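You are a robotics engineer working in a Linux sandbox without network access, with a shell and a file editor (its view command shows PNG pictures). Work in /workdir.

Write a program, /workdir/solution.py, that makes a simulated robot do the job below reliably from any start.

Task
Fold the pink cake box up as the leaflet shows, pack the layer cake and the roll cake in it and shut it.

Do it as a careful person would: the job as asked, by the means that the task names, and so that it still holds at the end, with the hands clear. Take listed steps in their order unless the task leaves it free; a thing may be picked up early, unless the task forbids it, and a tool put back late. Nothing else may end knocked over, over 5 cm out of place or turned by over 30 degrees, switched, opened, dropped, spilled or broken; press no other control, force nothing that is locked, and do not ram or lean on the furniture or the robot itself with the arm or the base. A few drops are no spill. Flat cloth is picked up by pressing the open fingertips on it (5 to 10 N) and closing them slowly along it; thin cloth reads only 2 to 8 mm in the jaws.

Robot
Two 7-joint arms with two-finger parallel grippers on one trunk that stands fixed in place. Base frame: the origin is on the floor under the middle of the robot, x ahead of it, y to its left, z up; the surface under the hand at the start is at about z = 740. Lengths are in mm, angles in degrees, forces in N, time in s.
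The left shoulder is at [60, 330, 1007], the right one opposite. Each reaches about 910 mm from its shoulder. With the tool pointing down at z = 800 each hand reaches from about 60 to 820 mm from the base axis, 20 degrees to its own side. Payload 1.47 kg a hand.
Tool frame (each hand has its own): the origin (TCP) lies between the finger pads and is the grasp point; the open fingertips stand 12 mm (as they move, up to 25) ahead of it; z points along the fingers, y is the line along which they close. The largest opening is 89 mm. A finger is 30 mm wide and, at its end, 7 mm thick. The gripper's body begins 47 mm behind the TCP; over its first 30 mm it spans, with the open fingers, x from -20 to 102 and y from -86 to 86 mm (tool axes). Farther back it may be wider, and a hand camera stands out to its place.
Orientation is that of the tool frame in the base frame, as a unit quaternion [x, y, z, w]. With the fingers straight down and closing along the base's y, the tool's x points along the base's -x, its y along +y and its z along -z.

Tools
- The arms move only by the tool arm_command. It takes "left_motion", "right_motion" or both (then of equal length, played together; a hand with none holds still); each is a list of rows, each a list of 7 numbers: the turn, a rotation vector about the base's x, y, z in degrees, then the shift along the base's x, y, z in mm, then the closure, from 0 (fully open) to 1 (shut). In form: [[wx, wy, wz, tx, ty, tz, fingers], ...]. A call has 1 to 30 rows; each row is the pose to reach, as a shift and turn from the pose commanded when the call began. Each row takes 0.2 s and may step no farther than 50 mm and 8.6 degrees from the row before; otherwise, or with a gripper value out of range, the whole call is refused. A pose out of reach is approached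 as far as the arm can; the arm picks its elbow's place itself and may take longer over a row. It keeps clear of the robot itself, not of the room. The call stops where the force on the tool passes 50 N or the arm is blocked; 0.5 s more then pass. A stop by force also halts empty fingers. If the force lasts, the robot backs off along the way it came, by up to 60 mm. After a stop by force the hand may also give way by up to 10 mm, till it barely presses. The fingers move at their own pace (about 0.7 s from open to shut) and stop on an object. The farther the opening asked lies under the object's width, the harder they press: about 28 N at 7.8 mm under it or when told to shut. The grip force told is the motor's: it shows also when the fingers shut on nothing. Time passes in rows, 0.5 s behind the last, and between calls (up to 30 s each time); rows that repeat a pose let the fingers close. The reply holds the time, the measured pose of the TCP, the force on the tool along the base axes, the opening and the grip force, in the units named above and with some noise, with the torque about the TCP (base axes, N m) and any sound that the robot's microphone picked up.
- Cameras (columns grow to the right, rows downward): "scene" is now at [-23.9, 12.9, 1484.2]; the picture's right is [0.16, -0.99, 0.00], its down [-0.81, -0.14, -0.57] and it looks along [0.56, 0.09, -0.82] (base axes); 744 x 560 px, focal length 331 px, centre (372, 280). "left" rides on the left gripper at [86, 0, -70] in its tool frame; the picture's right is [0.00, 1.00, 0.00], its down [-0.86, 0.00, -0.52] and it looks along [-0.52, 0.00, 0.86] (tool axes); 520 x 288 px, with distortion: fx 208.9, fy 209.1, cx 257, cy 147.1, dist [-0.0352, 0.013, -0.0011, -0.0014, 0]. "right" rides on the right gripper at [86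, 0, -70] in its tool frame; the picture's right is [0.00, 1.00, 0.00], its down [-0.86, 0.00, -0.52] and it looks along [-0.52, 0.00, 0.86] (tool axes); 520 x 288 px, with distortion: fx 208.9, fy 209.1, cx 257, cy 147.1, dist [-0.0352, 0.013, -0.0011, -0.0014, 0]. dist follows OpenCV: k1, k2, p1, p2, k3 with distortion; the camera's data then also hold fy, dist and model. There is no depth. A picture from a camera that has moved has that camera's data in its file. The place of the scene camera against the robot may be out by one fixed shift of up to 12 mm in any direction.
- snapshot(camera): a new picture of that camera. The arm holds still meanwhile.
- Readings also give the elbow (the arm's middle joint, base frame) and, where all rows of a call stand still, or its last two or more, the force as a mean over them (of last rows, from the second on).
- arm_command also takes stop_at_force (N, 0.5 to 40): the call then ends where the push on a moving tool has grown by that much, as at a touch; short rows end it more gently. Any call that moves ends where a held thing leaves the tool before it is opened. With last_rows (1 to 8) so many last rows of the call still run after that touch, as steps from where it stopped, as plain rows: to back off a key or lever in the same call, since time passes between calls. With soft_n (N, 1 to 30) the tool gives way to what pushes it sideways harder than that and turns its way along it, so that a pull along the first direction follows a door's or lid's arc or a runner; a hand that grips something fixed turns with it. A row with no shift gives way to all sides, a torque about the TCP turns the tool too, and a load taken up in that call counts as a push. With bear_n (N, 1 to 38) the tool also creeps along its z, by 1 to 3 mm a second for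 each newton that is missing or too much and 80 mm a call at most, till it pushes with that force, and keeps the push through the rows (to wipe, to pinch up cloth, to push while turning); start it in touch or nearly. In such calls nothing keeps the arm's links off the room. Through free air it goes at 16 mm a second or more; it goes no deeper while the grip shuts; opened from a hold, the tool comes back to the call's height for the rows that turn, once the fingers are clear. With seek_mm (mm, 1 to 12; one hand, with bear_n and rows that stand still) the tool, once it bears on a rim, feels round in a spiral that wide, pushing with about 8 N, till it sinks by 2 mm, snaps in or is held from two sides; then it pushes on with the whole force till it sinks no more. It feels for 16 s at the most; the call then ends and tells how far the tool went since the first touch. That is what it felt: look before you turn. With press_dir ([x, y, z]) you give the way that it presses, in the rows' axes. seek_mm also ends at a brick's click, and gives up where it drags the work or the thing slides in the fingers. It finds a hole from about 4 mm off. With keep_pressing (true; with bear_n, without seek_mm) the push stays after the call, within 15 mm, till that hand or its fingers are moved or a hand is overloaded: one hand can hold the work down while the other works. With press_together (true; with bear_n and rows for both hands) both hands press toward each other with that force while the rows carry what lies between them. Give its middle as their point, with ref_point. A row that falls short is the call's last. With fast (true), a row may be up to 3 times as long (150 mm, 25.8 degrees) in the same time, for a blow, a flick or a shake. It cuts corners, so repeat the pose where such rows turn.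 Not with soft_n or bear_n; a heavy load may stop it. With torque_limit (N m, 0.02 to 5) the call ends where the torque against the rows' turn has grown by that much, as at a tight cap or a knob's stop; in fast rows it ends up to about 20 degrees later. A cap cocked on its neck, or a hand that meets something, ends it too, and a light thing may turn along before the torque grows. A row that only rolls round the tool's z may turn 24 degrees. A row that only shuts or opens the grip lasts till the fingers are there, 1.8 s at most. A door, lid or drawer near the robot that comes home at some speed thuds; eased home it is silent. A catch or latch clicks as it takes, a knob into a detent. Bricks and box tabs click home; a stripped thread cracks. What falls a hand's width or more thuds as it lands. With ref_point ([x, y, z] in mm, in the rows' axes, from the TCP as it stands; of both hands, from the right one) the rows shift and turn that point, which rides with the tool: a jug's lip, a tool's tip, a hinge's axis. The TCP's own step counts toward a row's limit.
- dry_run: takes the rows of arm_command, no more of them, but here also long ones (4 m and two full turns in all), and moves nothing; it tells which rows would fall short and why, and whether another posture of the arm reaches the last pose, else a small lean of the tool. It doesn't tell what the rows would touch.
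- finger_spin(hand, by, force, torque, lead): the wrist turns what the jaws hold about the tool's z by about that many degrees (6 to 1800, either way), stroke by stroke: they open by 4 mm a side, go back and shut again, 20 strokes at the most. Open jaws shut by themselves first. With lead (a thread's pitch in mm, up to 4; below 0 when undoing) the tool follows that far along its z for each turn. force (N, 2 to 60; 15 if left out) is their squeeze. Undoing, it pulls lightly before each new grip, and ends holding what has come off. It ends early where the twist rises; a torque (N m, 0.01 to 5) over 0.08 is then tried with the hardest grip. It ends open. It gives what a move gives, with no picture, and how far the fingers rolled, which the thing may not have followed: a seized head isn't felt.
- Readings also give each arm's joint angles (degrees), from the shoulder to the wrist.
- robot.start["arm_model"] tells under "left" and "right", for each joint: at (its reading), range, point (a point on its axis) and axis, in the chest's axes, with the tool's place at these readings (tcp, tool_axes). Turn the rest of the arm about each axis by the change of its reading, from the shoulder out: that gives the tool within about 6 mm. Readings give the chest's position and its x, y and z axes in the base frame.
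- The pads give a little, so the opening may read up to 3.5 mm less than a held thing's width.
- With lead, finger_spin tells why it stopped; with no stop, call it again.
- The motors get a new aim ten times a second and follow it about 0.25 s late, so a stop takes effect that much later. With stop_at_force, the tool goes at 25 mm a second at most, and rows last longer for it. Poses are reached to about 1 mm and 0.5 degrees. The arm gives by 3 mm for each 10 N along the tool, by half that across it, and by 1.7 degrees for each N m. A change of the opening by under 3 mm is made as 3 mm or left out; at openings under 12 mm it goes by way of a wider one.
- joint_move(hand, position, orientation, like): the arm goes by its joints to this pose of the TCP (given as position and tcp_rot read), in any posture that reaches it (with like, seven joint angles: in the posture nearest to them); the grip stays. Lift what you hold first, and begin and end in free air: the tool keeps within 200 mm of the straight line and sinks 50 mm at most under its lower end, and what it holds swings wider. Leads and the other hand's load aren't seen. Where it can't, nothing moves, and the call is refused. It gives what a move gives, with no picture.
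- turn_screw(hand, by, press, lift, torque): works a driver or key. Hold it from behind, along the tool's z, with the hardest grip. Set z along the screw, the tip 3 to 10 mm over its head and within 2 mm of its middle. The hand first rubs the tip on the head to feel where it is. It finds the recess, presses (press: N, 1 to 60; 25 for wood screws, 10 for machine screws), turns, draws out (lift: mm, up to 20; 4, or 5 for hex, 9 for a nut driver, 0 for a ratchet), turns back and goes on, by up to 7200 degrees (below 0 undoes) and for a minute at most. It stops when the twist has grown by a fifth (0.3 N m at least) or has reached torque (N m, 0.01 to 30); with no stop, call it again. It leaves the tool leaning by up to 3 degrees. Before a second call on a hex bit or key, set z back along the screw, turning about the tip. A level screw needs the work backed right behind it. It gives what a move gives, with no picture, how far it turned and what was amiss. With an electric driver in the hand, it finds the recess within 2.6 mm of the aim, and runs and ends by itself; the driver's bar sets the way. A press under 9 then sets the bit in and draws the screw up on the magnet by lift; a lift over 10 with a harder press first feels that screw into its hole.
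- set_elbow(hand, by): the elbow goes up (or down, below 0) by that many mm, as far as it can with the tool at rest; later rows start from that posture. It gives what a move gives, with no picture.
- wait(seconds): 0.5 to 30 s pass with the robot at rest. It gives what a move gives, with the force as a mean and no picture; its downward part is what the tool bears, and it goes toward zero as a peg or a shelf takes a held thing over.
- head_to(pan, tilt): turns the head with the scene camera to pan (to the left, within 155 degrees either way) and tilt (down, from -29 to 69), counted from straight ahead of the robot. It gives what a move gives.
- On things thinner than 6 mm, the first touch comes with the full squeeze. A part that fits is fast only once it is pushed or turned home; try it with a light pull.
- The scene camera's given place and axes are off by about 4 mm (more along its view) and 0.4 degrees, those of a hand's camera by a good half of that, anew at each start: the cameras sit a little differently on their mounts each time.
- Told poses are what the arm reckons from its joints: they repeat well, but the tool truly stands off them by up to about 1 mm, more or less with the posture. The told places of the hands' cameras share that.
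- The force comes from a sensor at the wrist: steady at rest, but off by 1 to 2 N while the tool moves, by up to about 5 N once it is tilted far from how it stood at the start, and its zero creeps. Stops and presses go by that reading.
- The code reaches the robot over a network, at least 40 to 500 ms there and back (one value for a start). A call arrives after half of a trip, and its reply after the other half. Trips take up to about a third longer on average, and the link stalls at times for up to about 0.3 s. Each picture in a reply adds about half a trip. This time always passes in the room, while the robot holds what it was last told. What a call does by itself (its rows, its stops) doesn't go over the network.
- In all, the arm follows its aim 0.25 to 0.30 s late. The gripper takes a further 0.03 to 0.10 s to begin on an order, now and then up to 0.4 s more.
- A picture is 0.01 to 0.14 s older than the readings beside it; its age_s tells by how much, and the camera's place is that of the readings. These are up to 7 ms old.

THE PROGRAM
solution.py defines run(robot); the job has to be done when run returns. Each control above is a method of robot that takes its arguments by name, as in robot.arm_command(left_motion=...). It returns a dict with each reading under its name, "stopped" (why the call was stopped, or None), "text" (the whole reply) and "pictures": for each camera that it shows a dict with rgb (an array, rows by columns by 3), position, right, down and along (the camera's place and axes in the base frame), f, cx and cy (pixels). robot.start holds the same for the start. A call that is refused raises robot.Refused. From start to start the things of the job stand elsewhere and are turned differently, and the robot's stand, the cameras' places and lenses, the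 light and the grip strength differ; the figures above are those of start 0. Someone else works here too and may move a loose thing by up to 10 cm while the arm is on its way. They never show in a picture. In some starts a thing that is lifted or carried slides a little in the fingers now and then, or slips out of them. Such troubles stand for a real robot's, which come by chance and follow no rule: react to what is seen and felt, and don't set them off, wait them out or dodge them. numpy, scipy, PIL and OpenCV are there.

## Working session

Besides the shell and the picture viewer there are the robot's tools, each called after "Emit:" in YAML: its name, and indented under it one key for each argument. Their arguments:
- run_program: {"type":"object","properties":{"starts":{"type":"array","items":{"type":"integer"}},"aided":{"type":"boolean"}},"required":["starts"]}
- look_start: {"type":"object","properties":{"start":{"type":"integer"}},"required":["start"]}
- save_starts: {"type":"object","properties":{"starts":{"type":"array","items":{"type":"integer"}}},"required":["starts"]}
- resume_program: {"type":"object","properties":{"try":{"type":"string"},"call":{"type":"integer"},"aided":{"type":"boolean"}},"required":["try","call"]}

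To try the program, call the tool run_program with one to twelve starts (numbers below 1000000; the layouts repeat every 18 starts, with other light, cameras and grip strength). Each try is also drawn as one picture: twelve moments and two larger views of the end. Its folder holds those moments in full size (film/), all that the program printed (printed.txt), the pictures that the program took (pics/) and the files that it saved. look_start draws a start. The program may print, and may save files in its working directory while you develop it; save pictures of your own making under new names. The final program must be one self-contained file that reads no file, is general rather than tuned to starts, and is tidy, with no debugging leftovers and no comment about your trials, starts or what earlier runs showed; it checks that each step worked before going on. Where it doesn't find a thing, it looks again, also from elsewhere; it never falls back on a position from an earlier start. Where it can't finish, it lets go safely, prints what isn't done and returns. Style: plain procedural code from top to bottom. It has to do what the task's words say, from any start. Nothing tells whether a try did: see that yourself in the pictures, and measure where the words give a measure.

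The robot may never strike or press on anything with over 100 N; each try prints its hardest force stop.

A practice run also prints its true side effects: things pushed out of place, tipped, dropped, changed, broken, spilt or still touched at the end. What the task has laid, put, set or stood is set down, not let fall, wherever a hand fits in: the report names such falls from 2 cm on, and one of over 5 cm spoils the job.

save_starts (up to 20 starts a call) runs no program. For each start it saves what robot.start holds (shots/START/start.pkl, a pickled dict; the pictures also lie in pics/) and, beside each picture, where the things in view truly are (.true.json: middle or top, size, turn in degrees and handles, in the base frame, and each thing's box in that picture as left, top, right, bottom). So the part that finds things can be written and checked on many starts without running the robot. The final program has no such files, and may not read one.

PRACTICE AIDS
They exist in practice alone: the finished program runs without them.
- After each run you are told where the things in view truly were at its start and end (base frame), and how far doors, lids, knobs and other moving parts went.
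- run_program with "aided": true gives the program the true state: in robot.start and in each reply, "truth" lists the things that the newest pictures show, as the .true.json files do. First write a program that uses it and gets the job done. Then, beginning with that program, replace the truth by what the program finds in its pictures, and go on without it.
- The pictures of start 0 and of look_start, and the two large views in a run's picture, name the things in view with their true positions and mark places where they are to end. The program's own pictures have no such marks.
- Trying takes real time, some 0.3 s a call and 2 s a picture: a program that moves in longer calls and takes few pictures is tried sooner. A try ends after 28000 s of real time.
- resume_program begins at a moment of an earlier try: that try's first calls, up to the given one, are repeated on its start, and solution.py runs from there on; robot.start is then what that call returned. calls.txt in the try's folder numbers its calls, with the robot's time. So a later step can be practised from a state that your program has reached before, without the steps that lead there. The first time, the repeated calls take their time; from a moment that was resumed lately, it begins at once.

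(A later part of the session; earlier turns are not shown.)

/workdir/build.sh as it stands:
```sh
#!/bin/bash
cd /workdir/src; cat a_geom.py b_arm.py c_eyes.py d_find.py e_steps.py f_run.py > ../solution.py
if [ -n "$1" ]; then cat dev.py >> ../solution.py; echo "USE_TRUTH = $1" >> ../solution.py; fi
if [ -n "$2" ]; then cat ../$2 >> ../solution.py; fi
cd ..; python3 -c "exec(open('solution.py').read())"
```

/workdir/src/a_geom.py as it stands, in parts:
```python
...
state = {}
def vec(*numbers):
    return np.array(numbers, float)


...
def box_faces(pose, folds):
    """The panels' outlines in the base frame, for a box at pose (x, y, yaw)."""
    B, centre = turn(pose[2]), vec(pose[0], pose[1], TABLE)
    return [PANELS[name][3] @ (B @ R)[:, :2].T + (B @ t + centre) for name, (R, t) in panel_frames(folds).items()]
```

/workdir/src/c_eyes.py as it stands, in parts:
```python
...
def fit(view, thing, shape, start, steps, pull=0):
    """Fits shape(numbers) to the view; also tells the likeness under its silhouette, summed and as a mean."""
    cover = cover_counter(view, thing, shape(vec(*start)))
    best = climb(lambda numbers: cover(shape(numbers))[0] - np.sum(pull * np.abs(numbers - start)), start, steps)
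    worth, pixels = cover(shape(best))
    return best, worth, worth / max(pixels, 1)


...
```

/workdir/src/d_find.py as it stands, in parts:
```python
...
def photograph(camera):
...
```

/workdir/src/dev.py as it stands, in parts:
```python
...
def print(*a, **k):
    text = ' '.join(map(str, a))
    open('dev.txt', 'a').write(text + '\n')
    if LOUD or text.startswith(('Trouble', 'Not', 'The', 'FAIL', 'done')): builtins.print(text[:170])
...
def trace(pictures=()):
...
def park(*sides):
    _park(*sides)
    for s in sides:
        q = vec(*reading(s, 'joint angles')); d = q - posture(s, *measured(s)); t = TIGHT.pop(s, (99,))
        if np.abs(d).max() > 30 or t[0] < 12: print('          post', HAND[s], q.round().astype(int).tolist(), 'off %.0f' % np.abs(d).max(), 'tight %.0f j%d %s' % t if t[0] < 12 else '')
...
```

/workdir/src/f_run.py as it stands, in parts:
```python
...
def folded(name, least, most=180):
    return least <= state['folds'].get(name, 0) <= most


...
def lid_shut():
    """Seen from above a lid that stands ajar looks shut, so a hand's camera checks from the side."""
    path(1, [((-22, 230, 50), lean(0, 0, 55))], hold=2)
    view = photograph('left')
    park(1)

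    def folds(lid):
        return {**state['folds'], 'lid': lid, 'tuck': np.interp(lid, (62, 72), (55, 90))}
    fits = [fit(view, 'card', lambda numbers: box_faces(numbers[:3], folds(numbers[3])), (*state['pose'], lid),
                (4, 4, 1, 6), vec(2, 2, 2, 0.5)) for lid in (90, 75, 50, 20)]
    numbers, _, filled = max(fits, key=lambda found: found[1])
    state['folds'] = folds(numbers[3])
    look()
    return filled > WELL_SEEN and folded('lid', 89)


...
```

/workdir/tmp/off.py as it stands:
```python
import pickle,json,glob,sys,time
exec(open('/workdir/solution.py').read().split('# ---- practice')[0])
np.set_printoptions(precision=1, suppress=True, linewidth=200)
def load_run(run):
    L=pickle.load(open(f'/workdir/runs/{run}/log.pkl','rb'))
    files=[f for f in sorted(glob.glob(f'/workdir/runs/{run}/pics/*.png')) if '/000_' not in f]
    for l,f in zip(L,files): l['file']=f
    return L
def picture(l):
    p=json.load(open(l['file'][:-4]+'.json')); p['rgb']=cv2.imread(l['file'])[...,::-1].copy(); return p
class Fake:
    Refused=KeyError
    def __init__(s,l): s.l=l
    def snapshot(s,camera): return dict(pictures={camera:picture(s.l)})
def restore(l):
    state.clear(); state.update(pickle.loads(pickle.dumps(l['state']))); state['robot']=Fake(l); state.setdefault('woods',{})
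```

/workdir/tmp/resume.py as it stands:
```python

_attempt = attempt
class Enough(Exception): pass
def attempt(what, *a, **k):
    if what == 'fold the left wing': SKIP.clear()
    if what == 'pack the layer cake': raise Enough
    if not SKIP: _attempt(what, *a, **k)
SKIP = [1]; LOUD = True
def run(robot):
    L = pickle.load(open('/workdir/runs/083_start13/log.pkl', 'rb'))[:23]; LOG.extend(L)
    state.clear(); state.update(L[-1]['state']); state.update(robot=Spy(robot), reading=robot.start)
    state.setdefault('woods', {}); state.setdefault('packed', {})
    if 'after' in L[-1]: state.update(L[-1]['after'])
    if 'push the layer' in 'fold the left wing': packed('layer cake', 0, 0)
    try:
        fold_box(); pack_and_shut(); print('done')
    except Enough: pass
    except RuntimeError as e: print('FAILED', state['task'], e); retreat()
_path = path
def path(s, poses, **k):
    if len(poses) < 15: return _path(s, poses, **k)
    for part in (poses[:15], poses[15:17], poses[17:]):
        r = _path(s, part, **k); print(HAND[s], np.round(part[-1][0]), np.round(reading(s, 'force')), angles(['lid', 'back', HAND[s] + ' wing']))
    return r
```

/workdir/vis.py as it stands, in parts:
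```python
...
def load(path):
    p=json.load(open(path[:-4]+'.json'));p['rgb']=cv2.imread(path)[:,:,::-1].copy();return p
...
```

View /workdir/tmp/m.png

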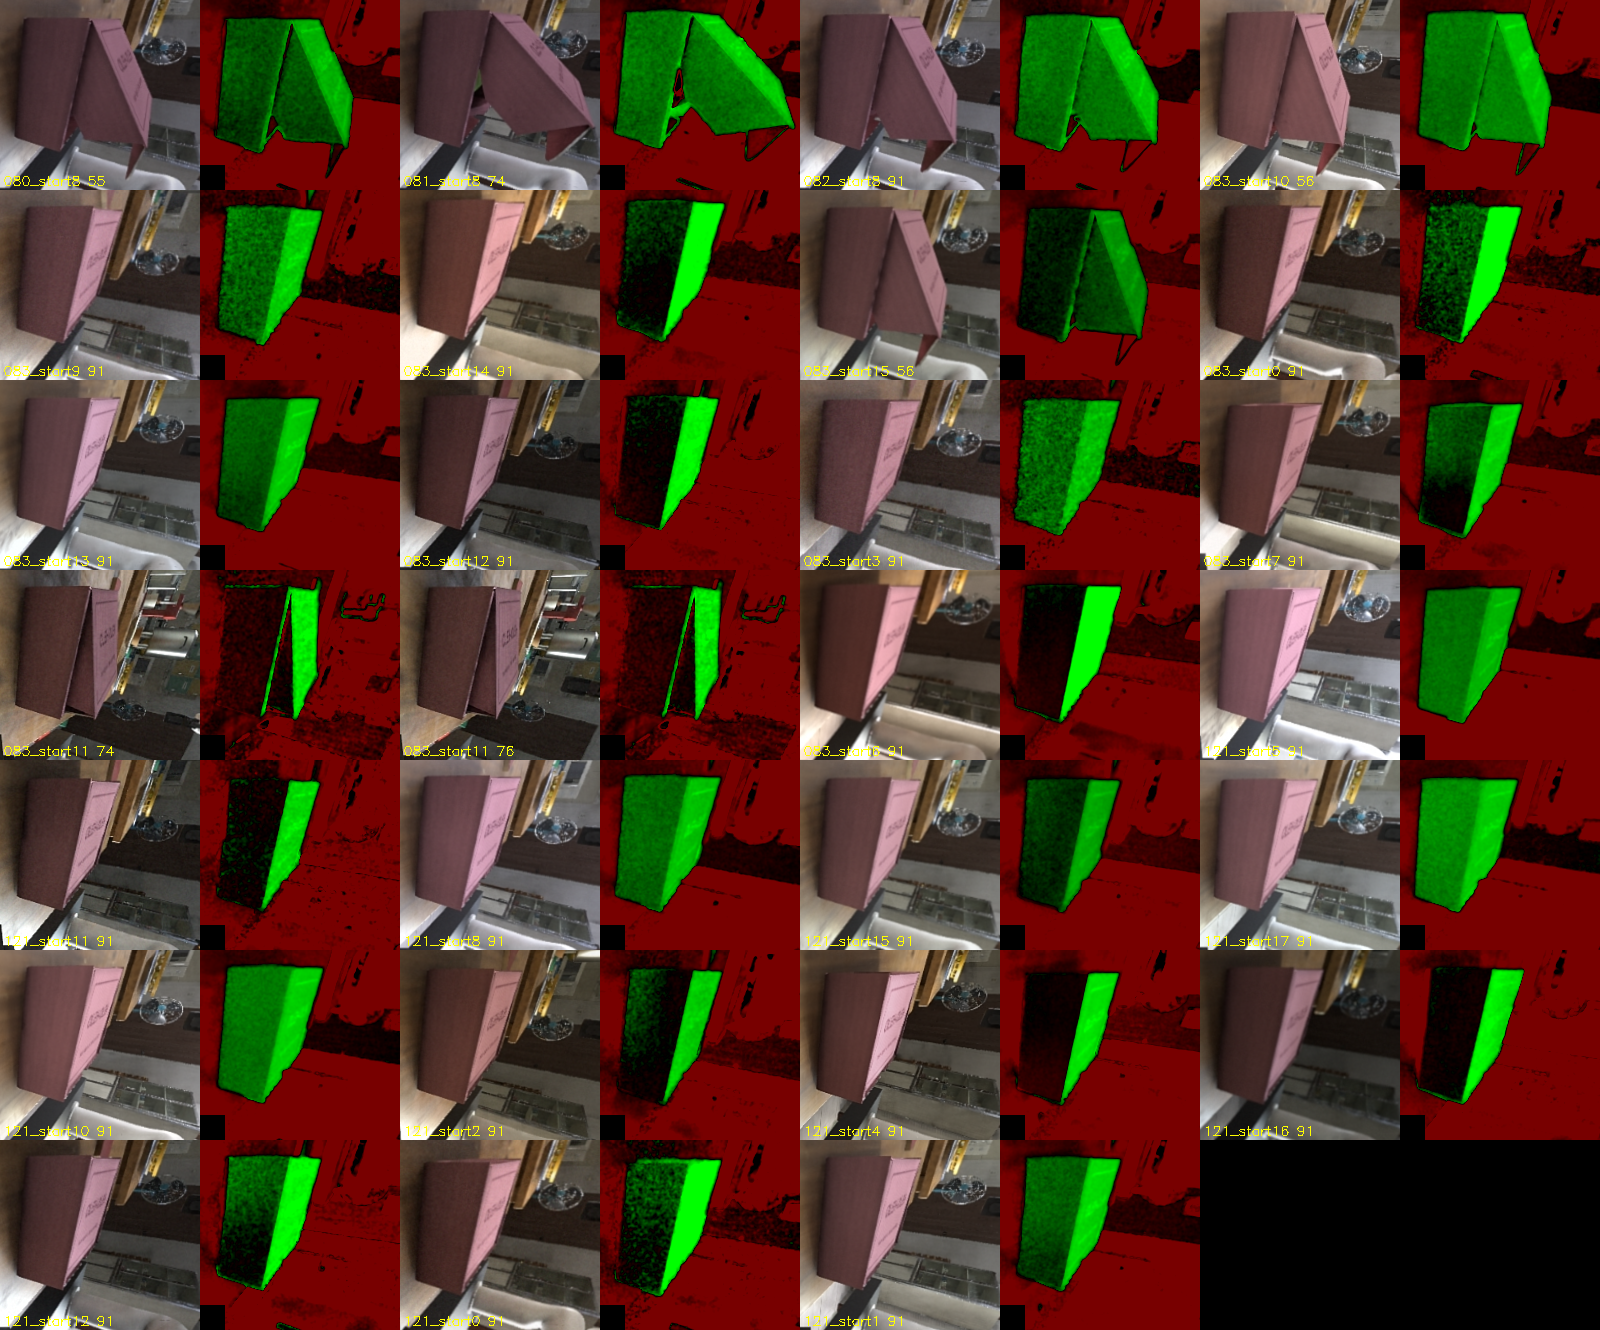

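```bash
cd /workdir && cat > tmp/lids3.py <<'E'
exec(open('/workdir/tmp/off.py').read())
items=pickle.load(open('tmp/lids.pkl','rb'))
seen=set()
for d,i,l in items[2:]:
    key=(d,round(l['true']['folds'].get('lid')/10))
    p=json.load(open(l['file'][:-4]+'.json'))
    if key in seen or p['position'][2]>850: continue
    seen.add(key)
    out='%-14s true %5.1f'%(d[5:],l['true']['folds'].get('lid'))
    for off in (0,0.25,0.4):
        restore(l); view=photograph('left'); view['card']=view['card']+off
        def folds(lid):
            return {**state['folds'], 'lid': lid, 'tuck': np.interp(lid, (62, 72), (55, 90))}
        fits = [fit(view, 'card', lambda numbers: box_faces(numbers[:3], folds(numbers[3])), (*state['pose'], lid),
                (4, 4, 1, 6), vec(2, 2, 2, 0.5)) for lid in (90, 75, 50, 20)]
        n, _, filled = max(fits, key=lambda found: found[1])
        out+=' | %5.1f f%.2f %s'%(n[3],filled,n[:3]-state['pose'])
    print(out)
E
python3 tmp/lids3.py
```

```text
080_start8     true  55.0 |  55.8 f0.32 [-26.   -1.    1.9] |  55.7 f0.56 [-25.2   1.4   2.1] |  55.6 f0.70 [-24.5   3.6   2.2]
081_start8     true  73.6 |  42.3 f0.41 [15.5  0.8 -0.2] |  42.5 f0.65 [16.5  3.5 -0.2] |  42.7 f0.78 [17.5  5.4  0. ]
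082_start8     true  90.9 |  55.5 f0.44 [  3.   19.  -11.6] |  55.5 f0.67 [  4.8  22.8 -11.4] |  55.7 f0.81 [  6.   25.1 -11.3]
083_start10    true  56.5 |  58.8 f0.49 [5.  1.2 0.3] |  58.5 f0.72 [5.5 3.8 0.4] |  58.5 f0.86 [6.1 5.9 0.5]
083_start9     true  90.7 |  88.1 f0.49 [ 1.8  0.2 -0.5] |  87.4 f0.72 [ 2.5  2.5 -0.5] |  87.1 f0.86 [ 3.   3.9 -0.5]
083_start14    true  90.6 |  91.5 f0.34 [ 5.  -2.5 -0.1] |  90.8 f0.58 [ 6.   0.  -0.2] |  90.2 f0.71 [ 6.8  2.  -0.1]
083_start15    true  56.5 |  56.6 f0.21 [ 0.  -7.5 -0.8] |  56.6 f0.44 [ 1.6 -1.6 -0.4] |  56.6 f0.59 [ 2.1 -0.1 -0.6]
083_start0     true  90.8 |  92.8 f0.46 [ 0.5 -3.2 -0.1] |  92.2 f0.68 [ 0.6  0.5 -1.4] |  91.7 f0.81 [ 1.5  2.  -2.2]
083_start13    true  90.8 |  92.6 f0.42 [ 3.  -2.   0.7] |  92.1 f0.66 [4.  0.2 0.5] |  91.7 f0.80 [4.2 1.5 0.2]
083_start12    true  91.0 |  95.4 f0.25 [ -0.1 -22.   -1.5] |  94.1 f0.46 [ 2.5 -3.8 -0.7] |  93.9 f0.60 [ 2.  -2.  -1.7]
083_start3     true  90.9 |  92.4 f0.46 [ 0.1  4.  -0. ] |  91.9 f0.70 [ 0.5  6.6 -0.3] |  90.2 f0.82 [ 1.   8.9 -1.3]
083_start7     true  90.7 |  90.8 f0.35 [-4.5 -8.  -0.2] |  90.1 f0.58 [-4.  -3.9 -0.5] |  90.0 f0.72 [-2.8 -2.2  0. ]
083_start11    true  74.2 |  80.4 f0.34 [   2.  -144.   -32.2] |  79.5 f0.30 [  0.  -14.8  -5. ] |  79.1 f0.41 [-0.2 -1.8 -2.8]
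083_start11    true  75.7 |  84.5 f0.32 [   4.  -165.6  -42.2] |  81.2 f0.28 [  1.  -16.9  -4. ] |  81.0 f0.41 [ 0.8 -8.  -3.6]
083_start6     true  90.8 |  92.6 f0.32 [ -0.4 -42.8   0.5] |  91.7 f0.48 [ 2.   0.2 -0.3] |  91.5 f0.62 [ 3.   1.9 -0.3]
121_start5     true  91.3 |  90.5 f0.49 [2. 0. 1.] |  90.1 f0.73 [2.1 1.6 0.3] |  89.4 f0.87 [3.  3.  0.6]
121_start11    true  90.8 |  94.1 f0.20 [-1.8 -9.1  0.3] |  93.4 f0.43 [-2.  -4.  -1.7] |  93.0 f0.57 [ 0.  -1.5 -1.2]
121_start8     true  90.9 |  91.1 f0.46 [3.  3.5 0.5] |  90.6 f0.70 [3.4 5.8 0.5] |  89.2 f0.83 [4.  8.  0.2]
121_start15    true  90.8 |  90.9 f0.29 [ 1.4 -3.8 -0.2] |  90.5 f0.53 [ 2.  -1.  -0.4] |  90.1 f0.67 [ 3.   0.  -0.5]
121_start17    true  90.8 | 101.9 f0.53 [3.  6.  0.2] |  91.8 f0.76 [3.9 9.8 0. ] |  91.5 f0.89 [ 6.5 12.   0.6]
121_start10    true  90.9 |  90.4 f0.53 [4.2 0.8 0.2] |  88.4 f0.77 [5.  1.9 0.2] |  88.1 f0.90 [5.9 3.6 0.4]
121_start2     true  90.9 |  90.4 f0.25 [  0.  -10.2  -0.6] |  89.8 f0.48 [ 0.  -5.4 -1.4] |  89.6 f0.61 [ 0.8 -2.  -1.6]
121_start4     true  91.1 |  92.6 f0.20 [ -7.  -54.9  -0.4] |  93.0 f0.37 [-3.8  0.1 -0.1] |  92.8 f0.52 [-3.2  1.8 -0.3]
121_start16    true  90.9 |  93.1 f0.24 [ -4.2 -11.8   2.6] |  92.2 f0.48 [-1.5 -7.2 -0.4] |  92.0 f0.62 [-1.  -6.  -0.5]
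121_start12    true  90.9 |  93.6 f0.40 [ 1.  -3.5 -0.8] |  93.3 f0.64 [ 2.4 -1.8 -0.6] |  93.1 f0.78 [ 2.5 -0.6 -0.9]
121_start0     true  90.9 |  89.0 f0.42 [ 0.2 -3.4 -0.1] |  88.5 f0.65 [ 0.6 -1.  -0.5] |  88.2 f0.79 [ 1.   1.  -0.8]
121_start1     true  91.0 |  91.1 f0.44 [ 3.  -1.2  0. ] |  90.8 f0.68 [ 3.5  0.  -0.1] |  90.5 f0.82 [ 4.   2.2 -0.5]
```

```bash
cd /workdir && python3 - <<'E'
import re
p='src/f_run.py'; t=open(p).read()
t=t.replace("""    view = photograph('left')
    park(1)

    def folds(lid):""","""    view = photograph('left')
    view['card'] += 0.25  # The near wall lies in the hand's shade.
    park(1)

    def folds(lid):""")
t=t.replace("folded('lid', 89)","folded('lid', 85)")
open(p,'w').write(t)
E
for s in 0 12 15 8 11 2; do echo "=== $s"; grep -v "^ *F \|scene\|left  \|right \(layer\|roll\)\|left \(layer\|roll\)\|tuck \[\|front ear by" runs/121_start$s/dev.txt | cut -c1-260 | sed -n 1,45p | grep -n "post\|short\|stop\|Trouble\|could not\|wall\|^ *[0-9]* fold the" | cut -c1-240; done
```

```text
=== 0
3:          post right [-8, -15, 31, 136, 9, 57, 17] off 32 
5:          post right [-15, -16, 37, 136, 12, 58, 15] off 38 
7:          post right [59, -17, -26, 138, -9, 57, 38] off 29 tight 1 j7 [86, 30, -8, 124, -77, 36, 171]
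9:          post left [-18, -50, 32, 157, 25, 70, -5] off 35 
11:          post left [-26, -32, 36, 146, 21, 62, -4] off 39 
12:          post right [44, -29, -28, 147, -15, 60, 26] off 30 
14:          post left [-29, -34, 39, 147, 23, 62, -5] off 42 tight 11 j4 [-6, -30, 29, 167, 85, 59, -130]
15:          post right [44, -29, -28, 147, -15, 60, 27] off 30 
17:          post left [-43, -43, 50, 146, 34, 68, -15] off 57 
18:          post right [43, -29, -27, 147, -15, 60, 27] off 30 
19: 224 fold the left ears [400.  -2.   0.] err [ 0.9  1.8 -0.1] LFE=92/92 LBE=90/88 back=nan/66 front=nan/60
20:          post left [-42, -40, 49, 145, 32, 67, -14] off 55 
21:          post right [125, -50, -77, 123, 130, -78, -112] off 136 
22: 260 fold the right ear [401.  -2.   0.] err [-0.1  1.8 -0.1] RFE=93/92 RBE=93/95 back=nan/64 front=nan/61
23:          post left [-41, -40, 49, 145, 32, 67, -14] off 55 
24:          post right [124, -50, -77, 123, 130, -78, -112] off 136 tight -2 j1 [174, -70, -96, 117, 106, -76, -161]
26:   [short] fold the left wall arm_command ['right hand out of reach, approached as far as the arm can: row 15 (row 15: joint 6, 7 at its end (1 is at the shoulder); short by 4.0 mm and 8.0 degrees)'] [[335.0, -110.0, 887.0]]
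27:Trouble while trying to fold the left wall: a hand fell short of its pose
28:   [short] fold the left wall arm_command ['right hand out of reach, approached as far as the arm can: row 1 (row 1: joint 6, 7 at its end (1 is at the shoulder); short by 9.0 mm and 0.0 degrees)'] [[334.0, -111.0, 897.0]]
29:The right hand could not move away freely: a hand fell short of its pose
30: 291 fold the left wall [400.  -3.   0.] err [-0.8  1.4 -0.6] LO=0/2 LT=-0/-4 LI=0/1 LFE=92/92 LBE=nan/87 back=nan/64
32:          post left [22, -26, -7, 147, -3, 59, 17] off 8 tight 12 j4 [18, -39, -9, 166, 24, 29, -55]
33:          post right [-5, -27, 18, 147, 10, 59, 6] off 18 tight -3 j7 [160, -77, -76, 126, 108, -95, -175]
34: 369 fold the left wall [401.  -2.  -1.] err [-2.9  1.1  0.5] LO=90/87 LT=88/90 LI=92/90 LFE=90/90 LBE=90/90 back=nan/91
36:          post left [22, -26, -8, 147, -3, 59, 17] off 9 tight 2 j7 [47, 4, -12, 152, 27, 12, -170]
37: 437 fold the right wal [401.  -1.  -1.] err [-4.2  0.9 -0.1] RO=90/89 RT=88/90 RI=92/90 RFE=90/90 RBE=90/90 back=nan/90
39: 481 fold the tuck flap [445.  58.   0.] err [-3.2 -0.1 -0.6] tuck=nan/49 back=nan/87 lid=nan/4
40: 513 fold the left wing [441.  58.  -1.] err [-3.3 -0.4  0.1] LW=99/96 back=nan/84 lid=nan/6
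41: 544 fold the right win [437.  58.  -1.] err [-3.1 -1.2 -0.1] RW=98/92 back=nan/84 lid=nan/6
42:   [stop] pack the layer cake stopped in row 7 (left hand): the held thing left the tool; the commanded pose is now the measured one
43:   [stop] pack the layer cake stopped in row 6 (left hand): the held thing left the tool; the commanded pose is now the measured one
45:          post left [-29, -23, 30, 142, 14, 59, -8] off 32 
=== 12
3:          post right [-7, 0, 33, 123, 0, 57, 26] off 33 
5:          post right [-8, 0, 33, 123, 0, 57, 26] off 33 
7:          post right [55, -13, -22, 135, -6, 57, 36] off 24 tight 12 j7 [77, 26, -3, 130, -79, 34, 160]
9:          post left [-17, -49, 31, 156, 24, 70, -4] off 34 
11:          post left [-22, -37, 34, 150, 22, 64, -4] off 36 
13:          post left [-24, -38, 36, 150, 24, 65, -6] off 39 tight 6 j4 [4, -35, 23, 172, 84, 57, -127]
15:          post left [-37, -45, 46, 149, 33, 69, -14] off 51 
16: 238 fold the left ears [376.  -2.   0.] err [ 0.8  1.8 -0.3] LFE=92/92 LBE=91/94 back=nan/63 front=nan/64
17:          post left [-34, -43, 44, 149, 31, 68, -12] off 49 
18:          post right [123, -52, -73, 128, 130, -79, -107] off 139 tight 10 j4 [113, -87, -86, 168, 54, -47, -41]
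19: 276 fold the right ear [376.  -2.   0.] err [ 1.5  1.8 -0.2] RFE=92/92 RBE=93/94 back=nan/63 front=nan/64
20:          post left [-34, -44, 44, 149, 31, 68, -12] off 49 
21:          post right [121, -48, -74, 128, 133, -76, -110] off 136 tight -3 j1 [175, -67, -96, 121, 107, -73, -157]
23:   [short] fold the left wall arm_command ['right hand out of reach, approached as far as the arm can: row 15 (row 15: joint 6, 7 at its end (1 is at the shoulder); short by 2.0 mm and 4.0 degrees)'] [[314.0, -109.0, 885.0]]
24:Trouble while trying to fold the left wall: a hand fell short of its pose
25:   [short] fold the left wall arm_command ['right hand out of reach, approached as far as the arm can: row 1 (row 1: joint 6, 7 at its end (1 is at the shoulder); short by 9.0 mm and 0.0 degrees)'] [[313.0, -109.0, 896.0]]
26:The right hand could not move away freely: a hand fell short of its pose
27: 309 fold the left wall [376.  -2.   0.] err [ 0.5  1.4 -0.3] LO=0/1 LT=-0/-48 LI=0/58 LFE=91/90 LBE=nan/93 back=nan/64
29:          post left [13, -30, 2, 150, 1, 60, 14] off 1 tight 7 j4 [16, -46, -8, 171, 21, 32, -51]
30:          post right [-5, -32, 18, 151, 11, 61, 5] off 19 tight -3 j7 [160, -77, -75, 130, 109, -95, -175]
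31: 391 fold the left wall [376.  -1.   0.] err [ 0.5  1.5 -0.2] LO=90/88 LT=89/90 LI=91/90 LFE=90/90 LBE=90/90 back=nan/91
33:          post left [14, -30, 2, 150, 1, 60, 14] off 1 tight 4 j7 [48, 1, -11, 156, 28, 10, -168]
34: 463 fold the right wal [376.   0.  -1.] err [-1.2  1.6  0.1] RO=90/88 RT=88/90 RI=92/90 RFE=90/90 RBE=90/90 back=nan/90
36: 509 fold the tuck flap [445.  -4.  -1.] err [-3.1  1.8 -0.1] tuck=nan/49 back=nan/87 lid=nan/4
37: 541 fold the left wing [442.  -4.  -1.] err [-2.3  1.  -0.8] LW=98/94 back=nan/84 lid=nan/6
38: 574 fold the right win [440.  -5.  -2.] err [-2.   1.4 -0.2] RW=100/96 back=nan/84 lid=nan/6
39:   [stop] pack the layer cake stopped in row 4 (left hand): the held thing left the tool; the commanded pose is now the measured one
40:   [stop] pack the layer cake stopped in row 4 (left hand): the held thing left the tool; the commanded pose is now the measured one
41:   [stop] pack the layer cake stopped in row 4 (left hand): the held thing left the tool; the commanded pose is now the measured one
42:   [stop] pack the layer cake stopped in row 4 (left hand): the held thing left the tool; the commanded pose is now the measured one
43:   [stop] pack the layer cake stopped in row 5 (left hand): the held thing left the tool; the commanded pose is now the measured one
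44:Trouble while trying to pack the layer cake: the fingers do not feel the layer cake
=== 15
5:          post left [64, -41, -39, 150, -26, 66, 44] off 44 
7:          post left [-19, -50, 36, 155, 28, 70, -4] off 40 
8:          post right [-1, -44, 13, 158, 10, 66, 4] off 14 tight 11 j4 [16, -16, 64, 167, -13, 17, 2]
10:          post left [-24, -43, 35, 152, 25, 66, -7] off 38 
12:   [short] raise the back wall arm_command ["left hand out of reach, approached as far as the arm can: row 26 (row 26: the arm would meet the robot's body; short by 14.0 mm and 0.0 degrees)"] [[259.0, 98.0, 890.0]]
13:Trouble while trying to raise the back wall: a hand fell short of its pose
15:          post left [114, -45, -65, 136, 138, -73, -107] off 137 tight 3 j4 [4, -43, 22, 175, 82, 60, -122]
16: 234 fold the left ears [332.  -8.  10.] err [0.6 2.6 0.7] LFE=92/92 LBE=88/86 back=nan/57 front=nan/68
17:          post left [120, -55, -65, 137, 132, -80, -99] off 144 
18:          post right [-17, -48, 30, 156, 23, 69, -4] off 33 
19: 275 fold the right ear [332.  -8.  10.] err [0.9 2.2 0.8] RFE=94/92 RBE=90/92 back=nan/58 front=nan/68
20:          post left [120, -53, -69, 132, 131, -79, -106] off 141 
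21:          post right [-18, -40, 31, 152, 22, 65, -2] off 34 
23:   [short] fold the left wall arm_command ['left hand out of reach, approached as far as the arm can: row 11 (row 11: joint 2, 6, 7 at its end (1 is at the shoulder); short by 20.0 mm and 5.0 degrees)'] [[444.0, 235.0, 919.0]]
24:Trouble while trying to fold the left wall: a hand fell short of its pose
25:   [short] fold the left wall arm_command ['left hand out of reach, approached as far as the arm can: row 3 (row 3: joint 6, 7 at its end (1 is at the shoulder); short by 10.0 mm and 0.0 degrees)'] [[432.0, 263.0, 959.0]]
26: 324 fold the left wall [359.   5.   0.] err [0.1 2.3 0.1] LO=0/0 LT=-0/-0 LI=0/0 LFE=92/92 LBE=88/86 back=nan/60
28:          post left [8, -35, 6, 154, 4, 62, 11] off 6 tight -4 j7 [123, -108, -48, 130, 102, -95, -176]
29:          post right [-5, -36, 20, 153, 13, 63, 6] off 21 tight 10 j7 [16, 5, 24, 157, 24, 5, -162]
30: 412 fold the left wall [358.   7.   0.] err [ 2.4  3.3 -0.3] LO=90/90 LT=87/90 LI=93/90 LFE=90/90 LBE=90/90 back=nan/94
32:          post left [6, -35, 8, 154, 5, 62, 10] off 7 tight 4 j7 [50, -2, -13, 159, 26, 10, -168]
33:          post right [4, -34, 12, 152, 8, 62, 11] off 12 tight 12 j4 [11, -42, 24, 166, 14, 43, 22]
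34: 489 fold the right wal [358.  10.   0.] err [ 0.3  4.1 -0.4] RO=90/88 RT=89/90 RI=92/90 RFE=90/90 RBE=90/90 back=nan/94
36: 538 fold the tuck flap [448.  -5.   0.] err [-2.1  3.9 -0.2] tuck=nan/49 back=nan/88 lid=nan/3
37: 572 fold the left wing [445.  -4.   0.] err [-1.9  3.4 -0.4] LW=97/96 back=nan/84 lid=nan/6
38: 605 fold the right win [443.  -4.   0.] err [-0.2  3.6 -0.2] RW=nan/100 back=nan/84 lid=nan/6
40:          post left [-49, -31, 55, 138, 28, 63, -11] off 61 
42:          post left [-47, -29, 54, 138, 27, 62, -10] off 59 
44:   [stop] pack the roll cake stopped in row 6 (right hand): the held thing left the tool; the commanded pose is now the measured one
45:   [stop] pack the roll cake stopped in row 5 (right hand): the held thing left the tool; the commanded pose is now the measured one
=== 8
6:          post right [50, -28, -31, 145, -16, 60, 30] off 34 
8:          post left [-18, -49, 31, 156, 24, 70, -5] off 34 
10:          post left [-25, -32, 36, 146, 21, 62, -4] off 39 
11:          post right [51, -31, -34, 146, -19, 62, 30] off 37 
13:          post left [-28, -34, 39, 146, 23, 62, -6] off 42 tight 10 j4 [-5, -30, 30, 168, 85, 59, -130]
14:          post right [51, -31, -34, 146, -19, 62, 30] off 38 
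16:          post left [-43, -42, 50, 145, 34, 68, -15] off 56 
17:          post right [52, -31, -34, 146, -19, 62, 31] off 38 
18: 253 fold the left ears [403.   2.   0.] err [ 0.6 -1.2  0.2] LFE=96/92 LBE=91/94 back=nan/67 front=nan/60
19:          post left [-42, -39, 50, 145, 32, 67, -14] off 55 
20:          post right [46, -28, -30, 145, -15, 61, 28] off 33 tight 10 j4 [110, -60, -91, 168, 28, -26, -10]
21: 290 fold the right ear [403.   3.   0.] err [ 0.3 -2.2  0.1] RFE=91/92 RBE=91/96 back=nan/62 front=nan/62
22:          post left [-41, -40, 49, 145, 32, 67, -14] off 55 
23:          post right [47, -29, -30, 146, -16, 61, 28] off 34 
25:   [stop] fold the left wall stopped in row 3 (left hand): the held thing left the tool; the commanded pose is now the measured one
26:   [stop] fold the left wall stopped in row 10 (left hand): the force on the tool passed its limit at 58 N (the readings are from after the
27:Trouble while trying to fold the left wall: stopped in row 10 (left hand): the force on the tool passed its limit at 58 N (the readings are from after the stop); the commanded pose is now the measured one
28: 397 fold the left wall [402. -49.   9.] err [-1.7 -3.2  0.4] LO=nan/53 LT=59/90 LI=2/90 LFE=nan/90 LBE=nan/90 back=nan/80
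30:          post left [-46, 37, 93, 118, 141, -70, -116] off 140 tight 5 j4 [18, -48, 11, 173, 28, 27, -30]
31:          post right [-51, -43, 49, 146, 34, 69, -24] off 56 tight -3 j7 [39, 8, -2, 151, 34, 8, -175]
32: 484 fold the left wall [402. -52.   9.] err [-2.4 -2.8  1. ] LO=90/88 LT=89/98 LI=91/90 LFE=90/90 LBE=90/90 back=nan/91
33:   [short] fold the right wall arm_command ['left hand out of reach, approached as far as the arm can: row 14 (row 14: joint 6, 7 at its end (1 is at the shoulder); short by 3.0 mm and 4.0 degrees)'] [[321.0, 43.0, 904.0]]
34:Trouble while trying to fold the right wall: a hand fell short of its pose
35:   [short] fold the right wall arm_command ['left hand out of reach, approached as far as the arm can: row 1 (row 1: joint 6, 7 at its end (1 is at the shoulder); short by 11.0 mm and 0.0 degrees)'] [[320.0, 43.0, 914.0]]
36:The left hand could not move away freely: a hand fell short of its pose
37: 503 fold the right wal [470. -40. -11.] err [-3.1 -0.6  0.7] RO=0/3 RT=1/-1 RI=1/0 RFE=90/92 RBE=90/96 back=nan/90
39:          post left [2, -10, 15, 133, 3, 57, 15] off 15 tight -4 j6 [-6, 72, 102, 114, 110, -96, -175]
40: 575 fold the right wal [470. -41. -10.] err [-2.5 -1.2 -0.1] RO=90/88 RT=88/90 RI=91/90 RFE=90/90 RBE=90/90 back=nan/90
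42: 622 fold the tuck flap [445.   1.   0.] err [-3.6 -1.   0.3] tuck=48/49 back=nan/88 lid=nan/2
43: 654 fold the left wing [441.   2.   1.] err [-2.6 -2.2 -0.7] LW=99/98 back=nan/84 lid=nan/6
44: 687 fold the right win [438.   2.   0.] err [-2.6 -1.8  0.9] RW=97/100 back=nan/76 lid=nan/17
45:   [stop] pack the layer cake stopped in row 6 (left hand): the held thing left the tool; the commanded pose is now the measured one
=== 11
6:          post left [68, -35, -37, 148, -22, 63, 48] off 42 tight 2 j7 [88, 26, -4, 131, -68, 42, 170]
8:          post left [-12, -44, 37, 152, 27, 68, 6] off 40 
9:          post right [28, -48, -22, 158, -17, 69, 19] off 25 tight 4 j4 [59, -16, 8, 174, -45, 20, 19]
11:          post left [-18, -37, 31, 151, 20, 64, -2] off 33 
12:          post right [40, -35, -23, 151, -14, 62, 28] off 26 tight 8 j4 [74, -20, -16, 170, -11, 30, -21]
14:          post left [-20, -39, 32, 151, 22, 64, -4] off 35 tight 4 j4 [10, -37, 19, 174, 84, 54, -125]
16:          post left [-31, -44, 41, 151, 29, 68, -10] off 46 
17: 242 fold the left ears [371.   2.   0.] err [-2.4 -0.9  0.4] LFE=94/92 LBE=90/88 back=nan/63 front=nan/64
18:          post left [-28, -42, 39, 151, 27, 67, -9] off 43 
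19:          post right [28, -34, -11, 152, -7, 61, 22] off 13 tight 6 j4 [110, -71, -88, 172, 40, -36, -22]
20: 278 fold the right ear [371.   2.   0.] err [-1.2 -0.5  0.4] RFE=92/92 RBE=89/88 back=nan/65 front=nan/63
21:          post left [-28, -42, 39, 150, 27, 67, -9] off 43 
23:   [stop] fold the left wall stopped in row 3 (left hand): the held thing left the tool; the commanded pose is now the measured one
24:   [stop] fold the left wall stopped in row 9 (left hand): the force on the tool passed its limit at 58 N (the readings are from after the 
25:Trouble while trying to fold the left wall: stopped in row 9 (left hand): the force on the tool passed its limit at 58 N (the readings are from after the stop); the commanded pose is now the measured one
26: 379 fold the left wall [372. -41.   6.] err [-2.2 -1.   0.6] LO=51/56 LT=59/90 LI=2/86 LFE=nan/90 LBE=nan/87 back=nan/79
28:          post left [0, -31, 21, 149, 12, 60, 12] off 21 tight 2 j4 [18, -56, 8, 176, 25, 32, -33]
29:          post right [-140, 39, 150, 152, -20, 64, 25] off 150 tight -4 j7 [55, 5, -14, 155, 39, 8, -176]
30: 462 fold the left wall [372. -42.   7.] err [-3.3 -0.9  0.2] LO=90/88 LT=89/90 LI=90/90 LFE=90/90 LBE=90/90 back=nan/89
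32:          post right [-111, 58, 129, 150, -42, 78, 45] off 129 
33: 533 fold the right wal [373. -42.   7.] err [-2.6 -0.9 -0.1] RO=90/88 RT=89/90 RI=91/90 RFE=90/90 RBE=90/90 back=nan/89
34:          post right [-96, 40, 116, 136, -38, 69, 43] off 116 
36:          post right [-98, 38, 118, 138, -36, 68, 42] off 118 
37: 577 fold the tuck flap [445.  -5.   0.] err [-4.7 -0.6  0.4] tuck=nan/49 back=nan/88 lid=nan/3
38:          post left [-24, -21, 35, 140, 14, 58, 2] off 37 
39:          post right [-100, 39, 120, 138, -36, 68, 42] off 119 
40: 608 fold the left wing [439.  -5.   0.] err [-3.2 -1.   0.2] LW=100/96 back=nan/84 lid=nan/4
41:          post left [-23, -22, 34, 141, 14, 58, 2] off 36 
42:          post right [-102, 38, 122, 139, -34, 67, 41] off 121 tight 10 j4 [-119, 68, 91, 168, -40, 21, 32]
43: 639 fold the right win [436.  -6.   0.] err [-3.2  0.   0.2] RW=97/97 back=nan/84 lid=nan/6
44:   [stop] pack the layer cake stopped in row 4 (left hand): the held thing left the tool; the commanded pose is now the measured one
45:   [stop] pack the layer cake stopped in row 4 (left hand): the held thing left the tool; the commanded pose is now the measured one
=== 2
2:          post left [-26, -27, 23, 146, 12, 60, -12] off 25 tight 9 j7 [76, -19, -67, 121, -19, 68, -163]
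4:          post right [-7, -19, 33, 139, 12, 58, 18] off 34 
6:          post right [-7, -18, 33, 138, 12, 58, 18] off 34 
8:          post right [-10, -19, 36, 138, 13, 58, 17] off 37 
10:Trouble while trying to raise the front wall: it found no way there; nothing moved
12:          post left [56, -55, -44, 154, -36, 76, 38] off 52 
14:          post left [-22, -50, 35, 156, 28, 71, -8] off 39 
16:          post left [-26, -40, 38, 150, 26, 66, -7] off 41 
18:          post left [-30, -42, 40, 150, 27, 67, -9] off 44 tight 5 j4 [1, -39, 27, 173, 86, 59, -126]
20:          post left [-24, -39, 36, 151, 23, 65, -6] off 39 
21: 305 fold the left ears [370.   2.   0.] err [1.9 0.6 0.6] LFE=93/92 LBE=93/90 back=nan/63 front=nan/64
22:          post left [-24, -39, 35, 151, 24, 65, -6] off 38 
23: 346 fold the right ear [370.   2.   0.] err [3.1 0.8 0.9] RFE=91/92 RBE=nan/98 back=nan/62 front=74/62
24:          post left [-24, -39, 35, 151, 24, 65, -5] off 38 
27:          post left [-99, 58, 126, 148, -44, 79, 55] off 125 tight 8 j4 [0, -48, 10, 170, 41, 39, -64]
28:          post right [-7, -33, 21, 151, 13, 61, 4] off 22 tight 6 j7 [10, 6, 27, 156, 24, 6, -166]
29: 445 fold the left wall [371.   0.   0.] err [0.2 1.2 1.3] LO=90/88 LT=90/90 LI=90/90 LFE=90/90 LBE=90/90 back=nan/89
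31:          post left [-100, 58, 126, 148, -44, 79, 55] off 126 
32: 518 fold the right wal [373.   0.   1.] err [-0.4  1.4  0.8] RO=90/89 RT=88/90 RI=92/90 RFE=90/90 RBE=90/90 back=nan/89
33:          post left [-88, 49, 113, 135, -46, 75, 50] off 113 
35:          post left [-88, 49, 114, 135, -46, 75, 50] off 113 
36: 565 fold the tuck flap [449.  -1.   0.] err [-0.9  1.8  1. ] tuck=nan/49 back=nan/87 lid=nan/4
37:          post left [-90, 48, 114, 136, -44, 74, 49] off 114 
38: 598 fold the left wing [450.  -1.   1.] err [-0.6  1.4 -0.2] LW=95/92 back=nan/84 lid=nan/6
39:          post left [-90, 46, 114, 135, -44, 74, 48] off 114 
40: 631 fold the right win [446.  -2.   1.] err [-0.1  2.2  0.6] RW=nan/102 back=nan/84 lid=nan/6
41:          post left [-88, 51, 114, 136, -47, 77, 52] off 114 
43:   [stop] pack the layer cake stopped in row 7 (left hand): the held thing left the tool; the commanded pose is now the measured one
44:   [stop] pack the layer cake stopped in row 5 (left hand): the held thing left the tool; the commanded pose is now the measured one
45:   [stop] pack the layer cake stopped in row 3 (left hand): the held thing left the tool; the commanded pose is now the measured one
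```

```bash
cd /workdir && cat rs.py; head -5 runs/121_start8/calls.txt; grep -n "left the tool\|58 N" runs/121_start8/calls.txt | head; ls runs/121_start8
```

```text
"""rs.py RUN 'first task' ['task to stop at'] [extra.py]: builds solution.py to resume a run at a task"""
import sys, pickle, os
run, first = sys.argv[1:3]; last = sys.argv[3] if len(sys.argv) > 3 else ''
L = pickle.load(open(f'runs/{run}/log.pkl', 'rb'))
k = next((i for i, l in enumerate(L) if l['task'] == first), len(L)) - 1
t = L[k]['time']
calls = [l.split() for l in open(f'runs/{run}/calls.txt') if l[0].isdigit() or l.strip()[:1].isdigit()]
n = next(int(c[0]) for c in calls if c[3] == 'snapshot' and float(c[1]) >= t - 0.05)
open('tmp/resume.py', 'w').write(f'''
_attempt = attempt
class Enough(Exception): pass
def attempt(what, *a, **k):
    if what == {first!r}: SKIP.clear()
    if what == {last!r}: raise Enough
    if not SKIP: _attempt(what, *a, **k)
SKIP = [1]; LOUD = True
def run(robot):
    L = pickle.load(open('/workdir/runs/{run}/log.pkl', 'rb'))[:{k + 1}]; LOG.extend(L)
    state.clear(); state.update(L[-1]['state']); state.update(robot=Spy(robot), reading=robot.start)
    state.setdefault('woods', {{}}); state.setdefault('packed', {{}})
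    if 'after' in L[-1]: state.update(L[-1]['after'])
    if 'push the layer' in {first!r}: packed('layer cake', 0, 0)
    try:
        fold_box(); pack_and_shut(); print('done')
    except Enough: pass
    except RuntimeError as e: print('FAILED', state['task'], e); retreat()
''' + (open(sys.argv[4]).read() if len(sys.argv) > 4 else ''))
os.system('./build.sh False tmp/resume.py'); print('call', n, 't', t, 'after', L[k]['task'])
1 1.2 s head_to
2 4.4 s joint_move
3 8.4 s joint_move
4 8.7 s snapshot
5 16.0 s arm_command
calls.txt
dev.txt
film
film.png
log.pkl
pics
printed.txt
solution.py
```

```bash
cd /workdir && awk '$2>288 && $2<400' runs/121_start8/calls.txt | tr '\n' ';'; echo;  awk '$2>276 && $2<380' runs/121_start11/calls.txt | tr '\n' ';'; echo;  awk '$2>344 && $2<446' runs/121_start2/calls.txt | tr '\n' ';'; grep -h "left the tool" runs/121_start*/dev.txt | grep -v pack | cut -c1-80 | sort | uniq -c
```

```text
107 290.8 s arm_command;108 291.0 s snapshot;109 292.9 s snapshot;110 297.2 s arm_command;111 298.9 s arm_command;112 300.0 s arm_command;113 301.5 s arm_command;114 302.6 s arm_command;115 305.7 s arm_command;116 306.0 s snapshot;117 313.4 s arm_command;118 314.7 s arm_command;119 320.4 s arm_command;120 322.9 s arm_command;121 326.8 s arm_command;122 329.8 s arm_command;123 331.5 s arm_command;124 334.2 s arm_command;125 338.4 s arm_command;126 340.1 s arm_command;127 346.5 s arm_command;128 357.1 s wait;129 358.9 s arm_command;130 360.6 s arm_command;131 362.6 s arm_command;132 363.6 s arm_command;133 364.5 s arm_command;134 371.0 s arm_command;135 373.7 s arm_command;136 375.9 s arm_command;137 377.2 s arm_command;138 378.7 s arm_command;139 380.1 s arm_command;140 387.0 s arm_command;141 389.1 s arm_command;142 390.6 s arm_command;143 392.0 s arm_command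;144 395.1 s joint_move;145 397.7 s joint_move;146 397.9 s snapshot;
107 278.6 s arm_command;108 278.8 s snapshot;109 280.4 s snapshot;110 284.8 s arm_command;111 287.2 s arm_command;112 288.2 s arm_command;113 289.6 s arm_command;114 290.6 s arm_command;115 293.8 s arm_command;116 293.9 s snapshot;117 301.5 s arm_command;118 302.7 s arm_command;119 308.3 s arm_command;120 310.5 s arm_command;121 314.1 s arm_command;122 316.9 s arm_command;123 318.5 s arm_command;124 321.1 s arm_command;125 325.1 s arm_command;126 326.8 s arm_command;127 333.1 s arm_command;128 343.6 s wait;129 344.9 s arm_command;130 346.5 s arm_command;131 348.3 s arm_command;132 349.2 s arm_command;133 350.1 s arm_command;134 356.5 s arm_command;135 358.8 s arm_command;136 360.8 s arm_command;137 362.0 s arm_command;138 363.4 s arm_command;139 364.6 s arm_command;140 371.1 s arm_command;141 372.3 s arm_command;142 373.7 s arm_command;143 374.5 s arm_command;144 377.4 s joint_move;145 379.4 s joint_move;146 379.5 s snapshot;
125 346.6 s arm_command;126 346.9 s snapshot;127 349.0 s snapshot;128 353.6 s arm_command;129 355.4 s arm_command;130 356.6 s arm_command;131 358.2 s arm_command;132 359.4 s arm_command;133 362.6 s arm_command;134 362.9 s snapshot;135 370.5 s arm_command;136 371.9 s arm_command;137 377.7 s arm_command;138 380.0 s arm_command;139 383.8 s arm_command;140 386.9 s arm_command;141 388.7 s arm_command;142 391.5 s arm_command;143 395.6 s arm_command;144 397.4 s arm_command;145 403.8 s arm_command;146 414.5 s wait;147 415.9 s arm_command;148 417.7 s arm_command;149 419.7 s arm_command;150 421.1 s arm_command;151 423.3 s arm_command;152 426.0 s arm_command;153 427.8 s arm_command;154 429.4 s arm_command;155 431.8 s arm_command;156 435.0 s arm_command;157 436.8 s arm_command;158 438.2 s arm_command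;159 442.1 s arm_command;160 445.3 s arm_command;161 445.7 s snapshot;      2    [stop] fold the left wall stopped in row 3 (left hand): the held thing left t
```

```bash
cd /workdir && cat > x1.py <<'E'
_roll2 = roll_inner_wall
def roll_inner_wall(s):
    trace(['left outer', 'left top', 'left inner', 'left front ear'])
    try: ok = _roll2(s)
    except RuntimeError as e: print('FAIL', e)
    photograph('scene'); photograph('left'); photograph('right')
    raise Enough
LOUD = False
E
python3 rs.py 121_start8 'fold the left wall' 'fold the right wall' x1.py
```

```text
call 116 t 305.7 after straighten the front wall
```

Emit:
resume_program:
  try: "121_start8"
  call: 116
  aided: true

```text
start 8: the program ran to its end; ended at 374 s after 22 calls; force stops 1, the hardest at 59 N; side effects: cake box right front ear is still touched; cake box right back ear is still touched; cake box left side is still touched; cake box left roll is still touched; cake box left inner is still touched; picture: runs/129_start8/film.png
truly, at the start (base frame, mm): pink cake box middle [504.0, -22.0, 741.0], turned -111.0 degrees; layer cake middle [657.0, 383.0, 769.0], turned -27.0 degrees; pink cake box inside top [507.0, -23.0, 742.0], turned -111.0 degrees; roll cake middle [612.0, -313.0, 769.0], turned -51.0 degrees; pink cake box left front ear middle [461.0, 124.0, 741.0], turned to -0.0 degrees (shut 90.0, open 0.0); pink cake box front wall middle [417.0, 11.0, 741.0], turned to 0.0 degrees (shut 90.0, open 0.0); pink cake box left outer wall middle [548.0, 95.0, 741.0], turned to 0.0 degrees (shut 90.0, open 0.0); pink cake box left wall top middle [559.0, 124.0, 741.0], turned to 0.0 degrees (shut 90.0, open 0.0); pink cake box left inner wall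 middle [570.0, 153.0, 741.0], turned to 0.0 degrees (shut 90.0, open 0.0); pink cake box right front ear middle [375.0, -104.0, 741.0], turned to -0.0 degrees (shut 90.0, open 0.0); pink cake box left back ear middle [632.0, 60.0, 741.0], turned to 0.0 degrees (shut 90.0, open 0.0); pink cake box right outer wall middle [459.0, -139.0, 741.0], turned to 0.0 degrees (shut 90.0, open 0.0); pink cake box back wall middle [590.0, -55.0, 741.0], turned to -0.0 degrees (shut 90.0, open 0.0); pink cake box right wall top middle [448.0, -168.0, 741.0], turned to 0.0 degrees (shut 90.0, open 0.0)
truly, at the end (base frame, mm): pink cake box middle [400.0, -3.0, 741.0], turned -89.0 degrees; layer cake middle [657.0, 383.0, 769.0], turned -27.0 degrees; pink cake box inside top [404.0, -3.0, 742.0], turned -89.0 degrees; roll cake middle [612.0, -313.0, 769.0], turned -51.0 degrees; pink cake box right back ear middle [436.0, -95.0, 768.0], turned to 91.2 degrees (shut 90.0, open 0.0); pink cake box right front ear middle [364.0, -96.0, 770.0], turned to 91.5 degrees (shut 90.0, open 0.0); pink cake box left wall top middle [398.0, 90.0, 799.0], turned to 94.5 degrees (shut 90.0, open 0.0); pink cake box left outer wall middle [398.0, 93.0, 770.0], turned to 90.6 degrees (shut 90.0, open 0.0); pink cake box right outer wall middle [402.0, -128.0, 741.0], turned to 0.7 degrees (shut 90.0, open 0.0); pink cake box left inner wall middle [399.0, 60.0, 791.0], turned to 10.8 degrees (shut 90.0, open 0.0); pink cake box right wall top middle [402.0, -159.0, 742.0], turned to 0.8 degrees (shut 90.0, open 0.0); pink cake box left back ear middle [433.0, 86.0, 768.0], turned to 100.6 degrees (shut 90.0, open 0.0); pink cake box right inner wall middle [403.0, -190.0, 743.0], turned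 to 0.6 degrees (shut 90.0, open 0.0); pink cake box front wall middle [335.0, -4.0, 770.0], turned to 86.8 degrees (shut 90.0, open 0.0); pink cake box back wall middle [462.0, -2.0, 770.0], turned to 91.3 degrees (shut 90.0, open 0.0); pink cake box left lid wing middle [461.0, 107.0, 864.0], turned to -1.3 degrees (shut 90.0, open 0.0)
truly, parts that move: pink cake box left front ear turns from 90 (shut) to 0 (open) degrees: -0 at the start, -14 to 168.8 on the way, 97.3 at the end; pink cake box front wall turns from 90 (shut) to 0 (open) degrees: 0 at the start, 0 to 144.7 on the way, 86.8 at the end; pink cake box left outer wall turns from 90 (shut) to 0 (open) degrees: 0 at the start, 0 to 90.6 on the way, 90.6 at the end; pink cake box left wall top turns from 90 (shut) to 0 (open) degrees: 0 at the start, -16.3 to 101.6 on the way, 94.5 at the end; pink cake box left inner wall turns from 90 (shut) to 0 (open) degrees: 0 at the start, -12.1 to 10.8 on the way, 10.8 at the end; pink cake box right front ear turns from 90 (shut) to 0 (open) degrees: -0 at the start, -14 to 161.6 on the way, 91.5 at the end; pink cake box left back ear turns from 90 (shut) to 0 (open) degrees: 0 at the start, -1.2 to 163.1 on the way, 100.6 at the end; pink cake box right outer wall turns from 90 (shut) to 0 (open) degrees: 0 at the start, 0 to 11.3 on the way, 0.7 at the end
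FAIL stopped in row 10 (left hand): the force on the tool passed its limit at 59 N (the readings are from after the stop); the commanded pose is now the measured one
```

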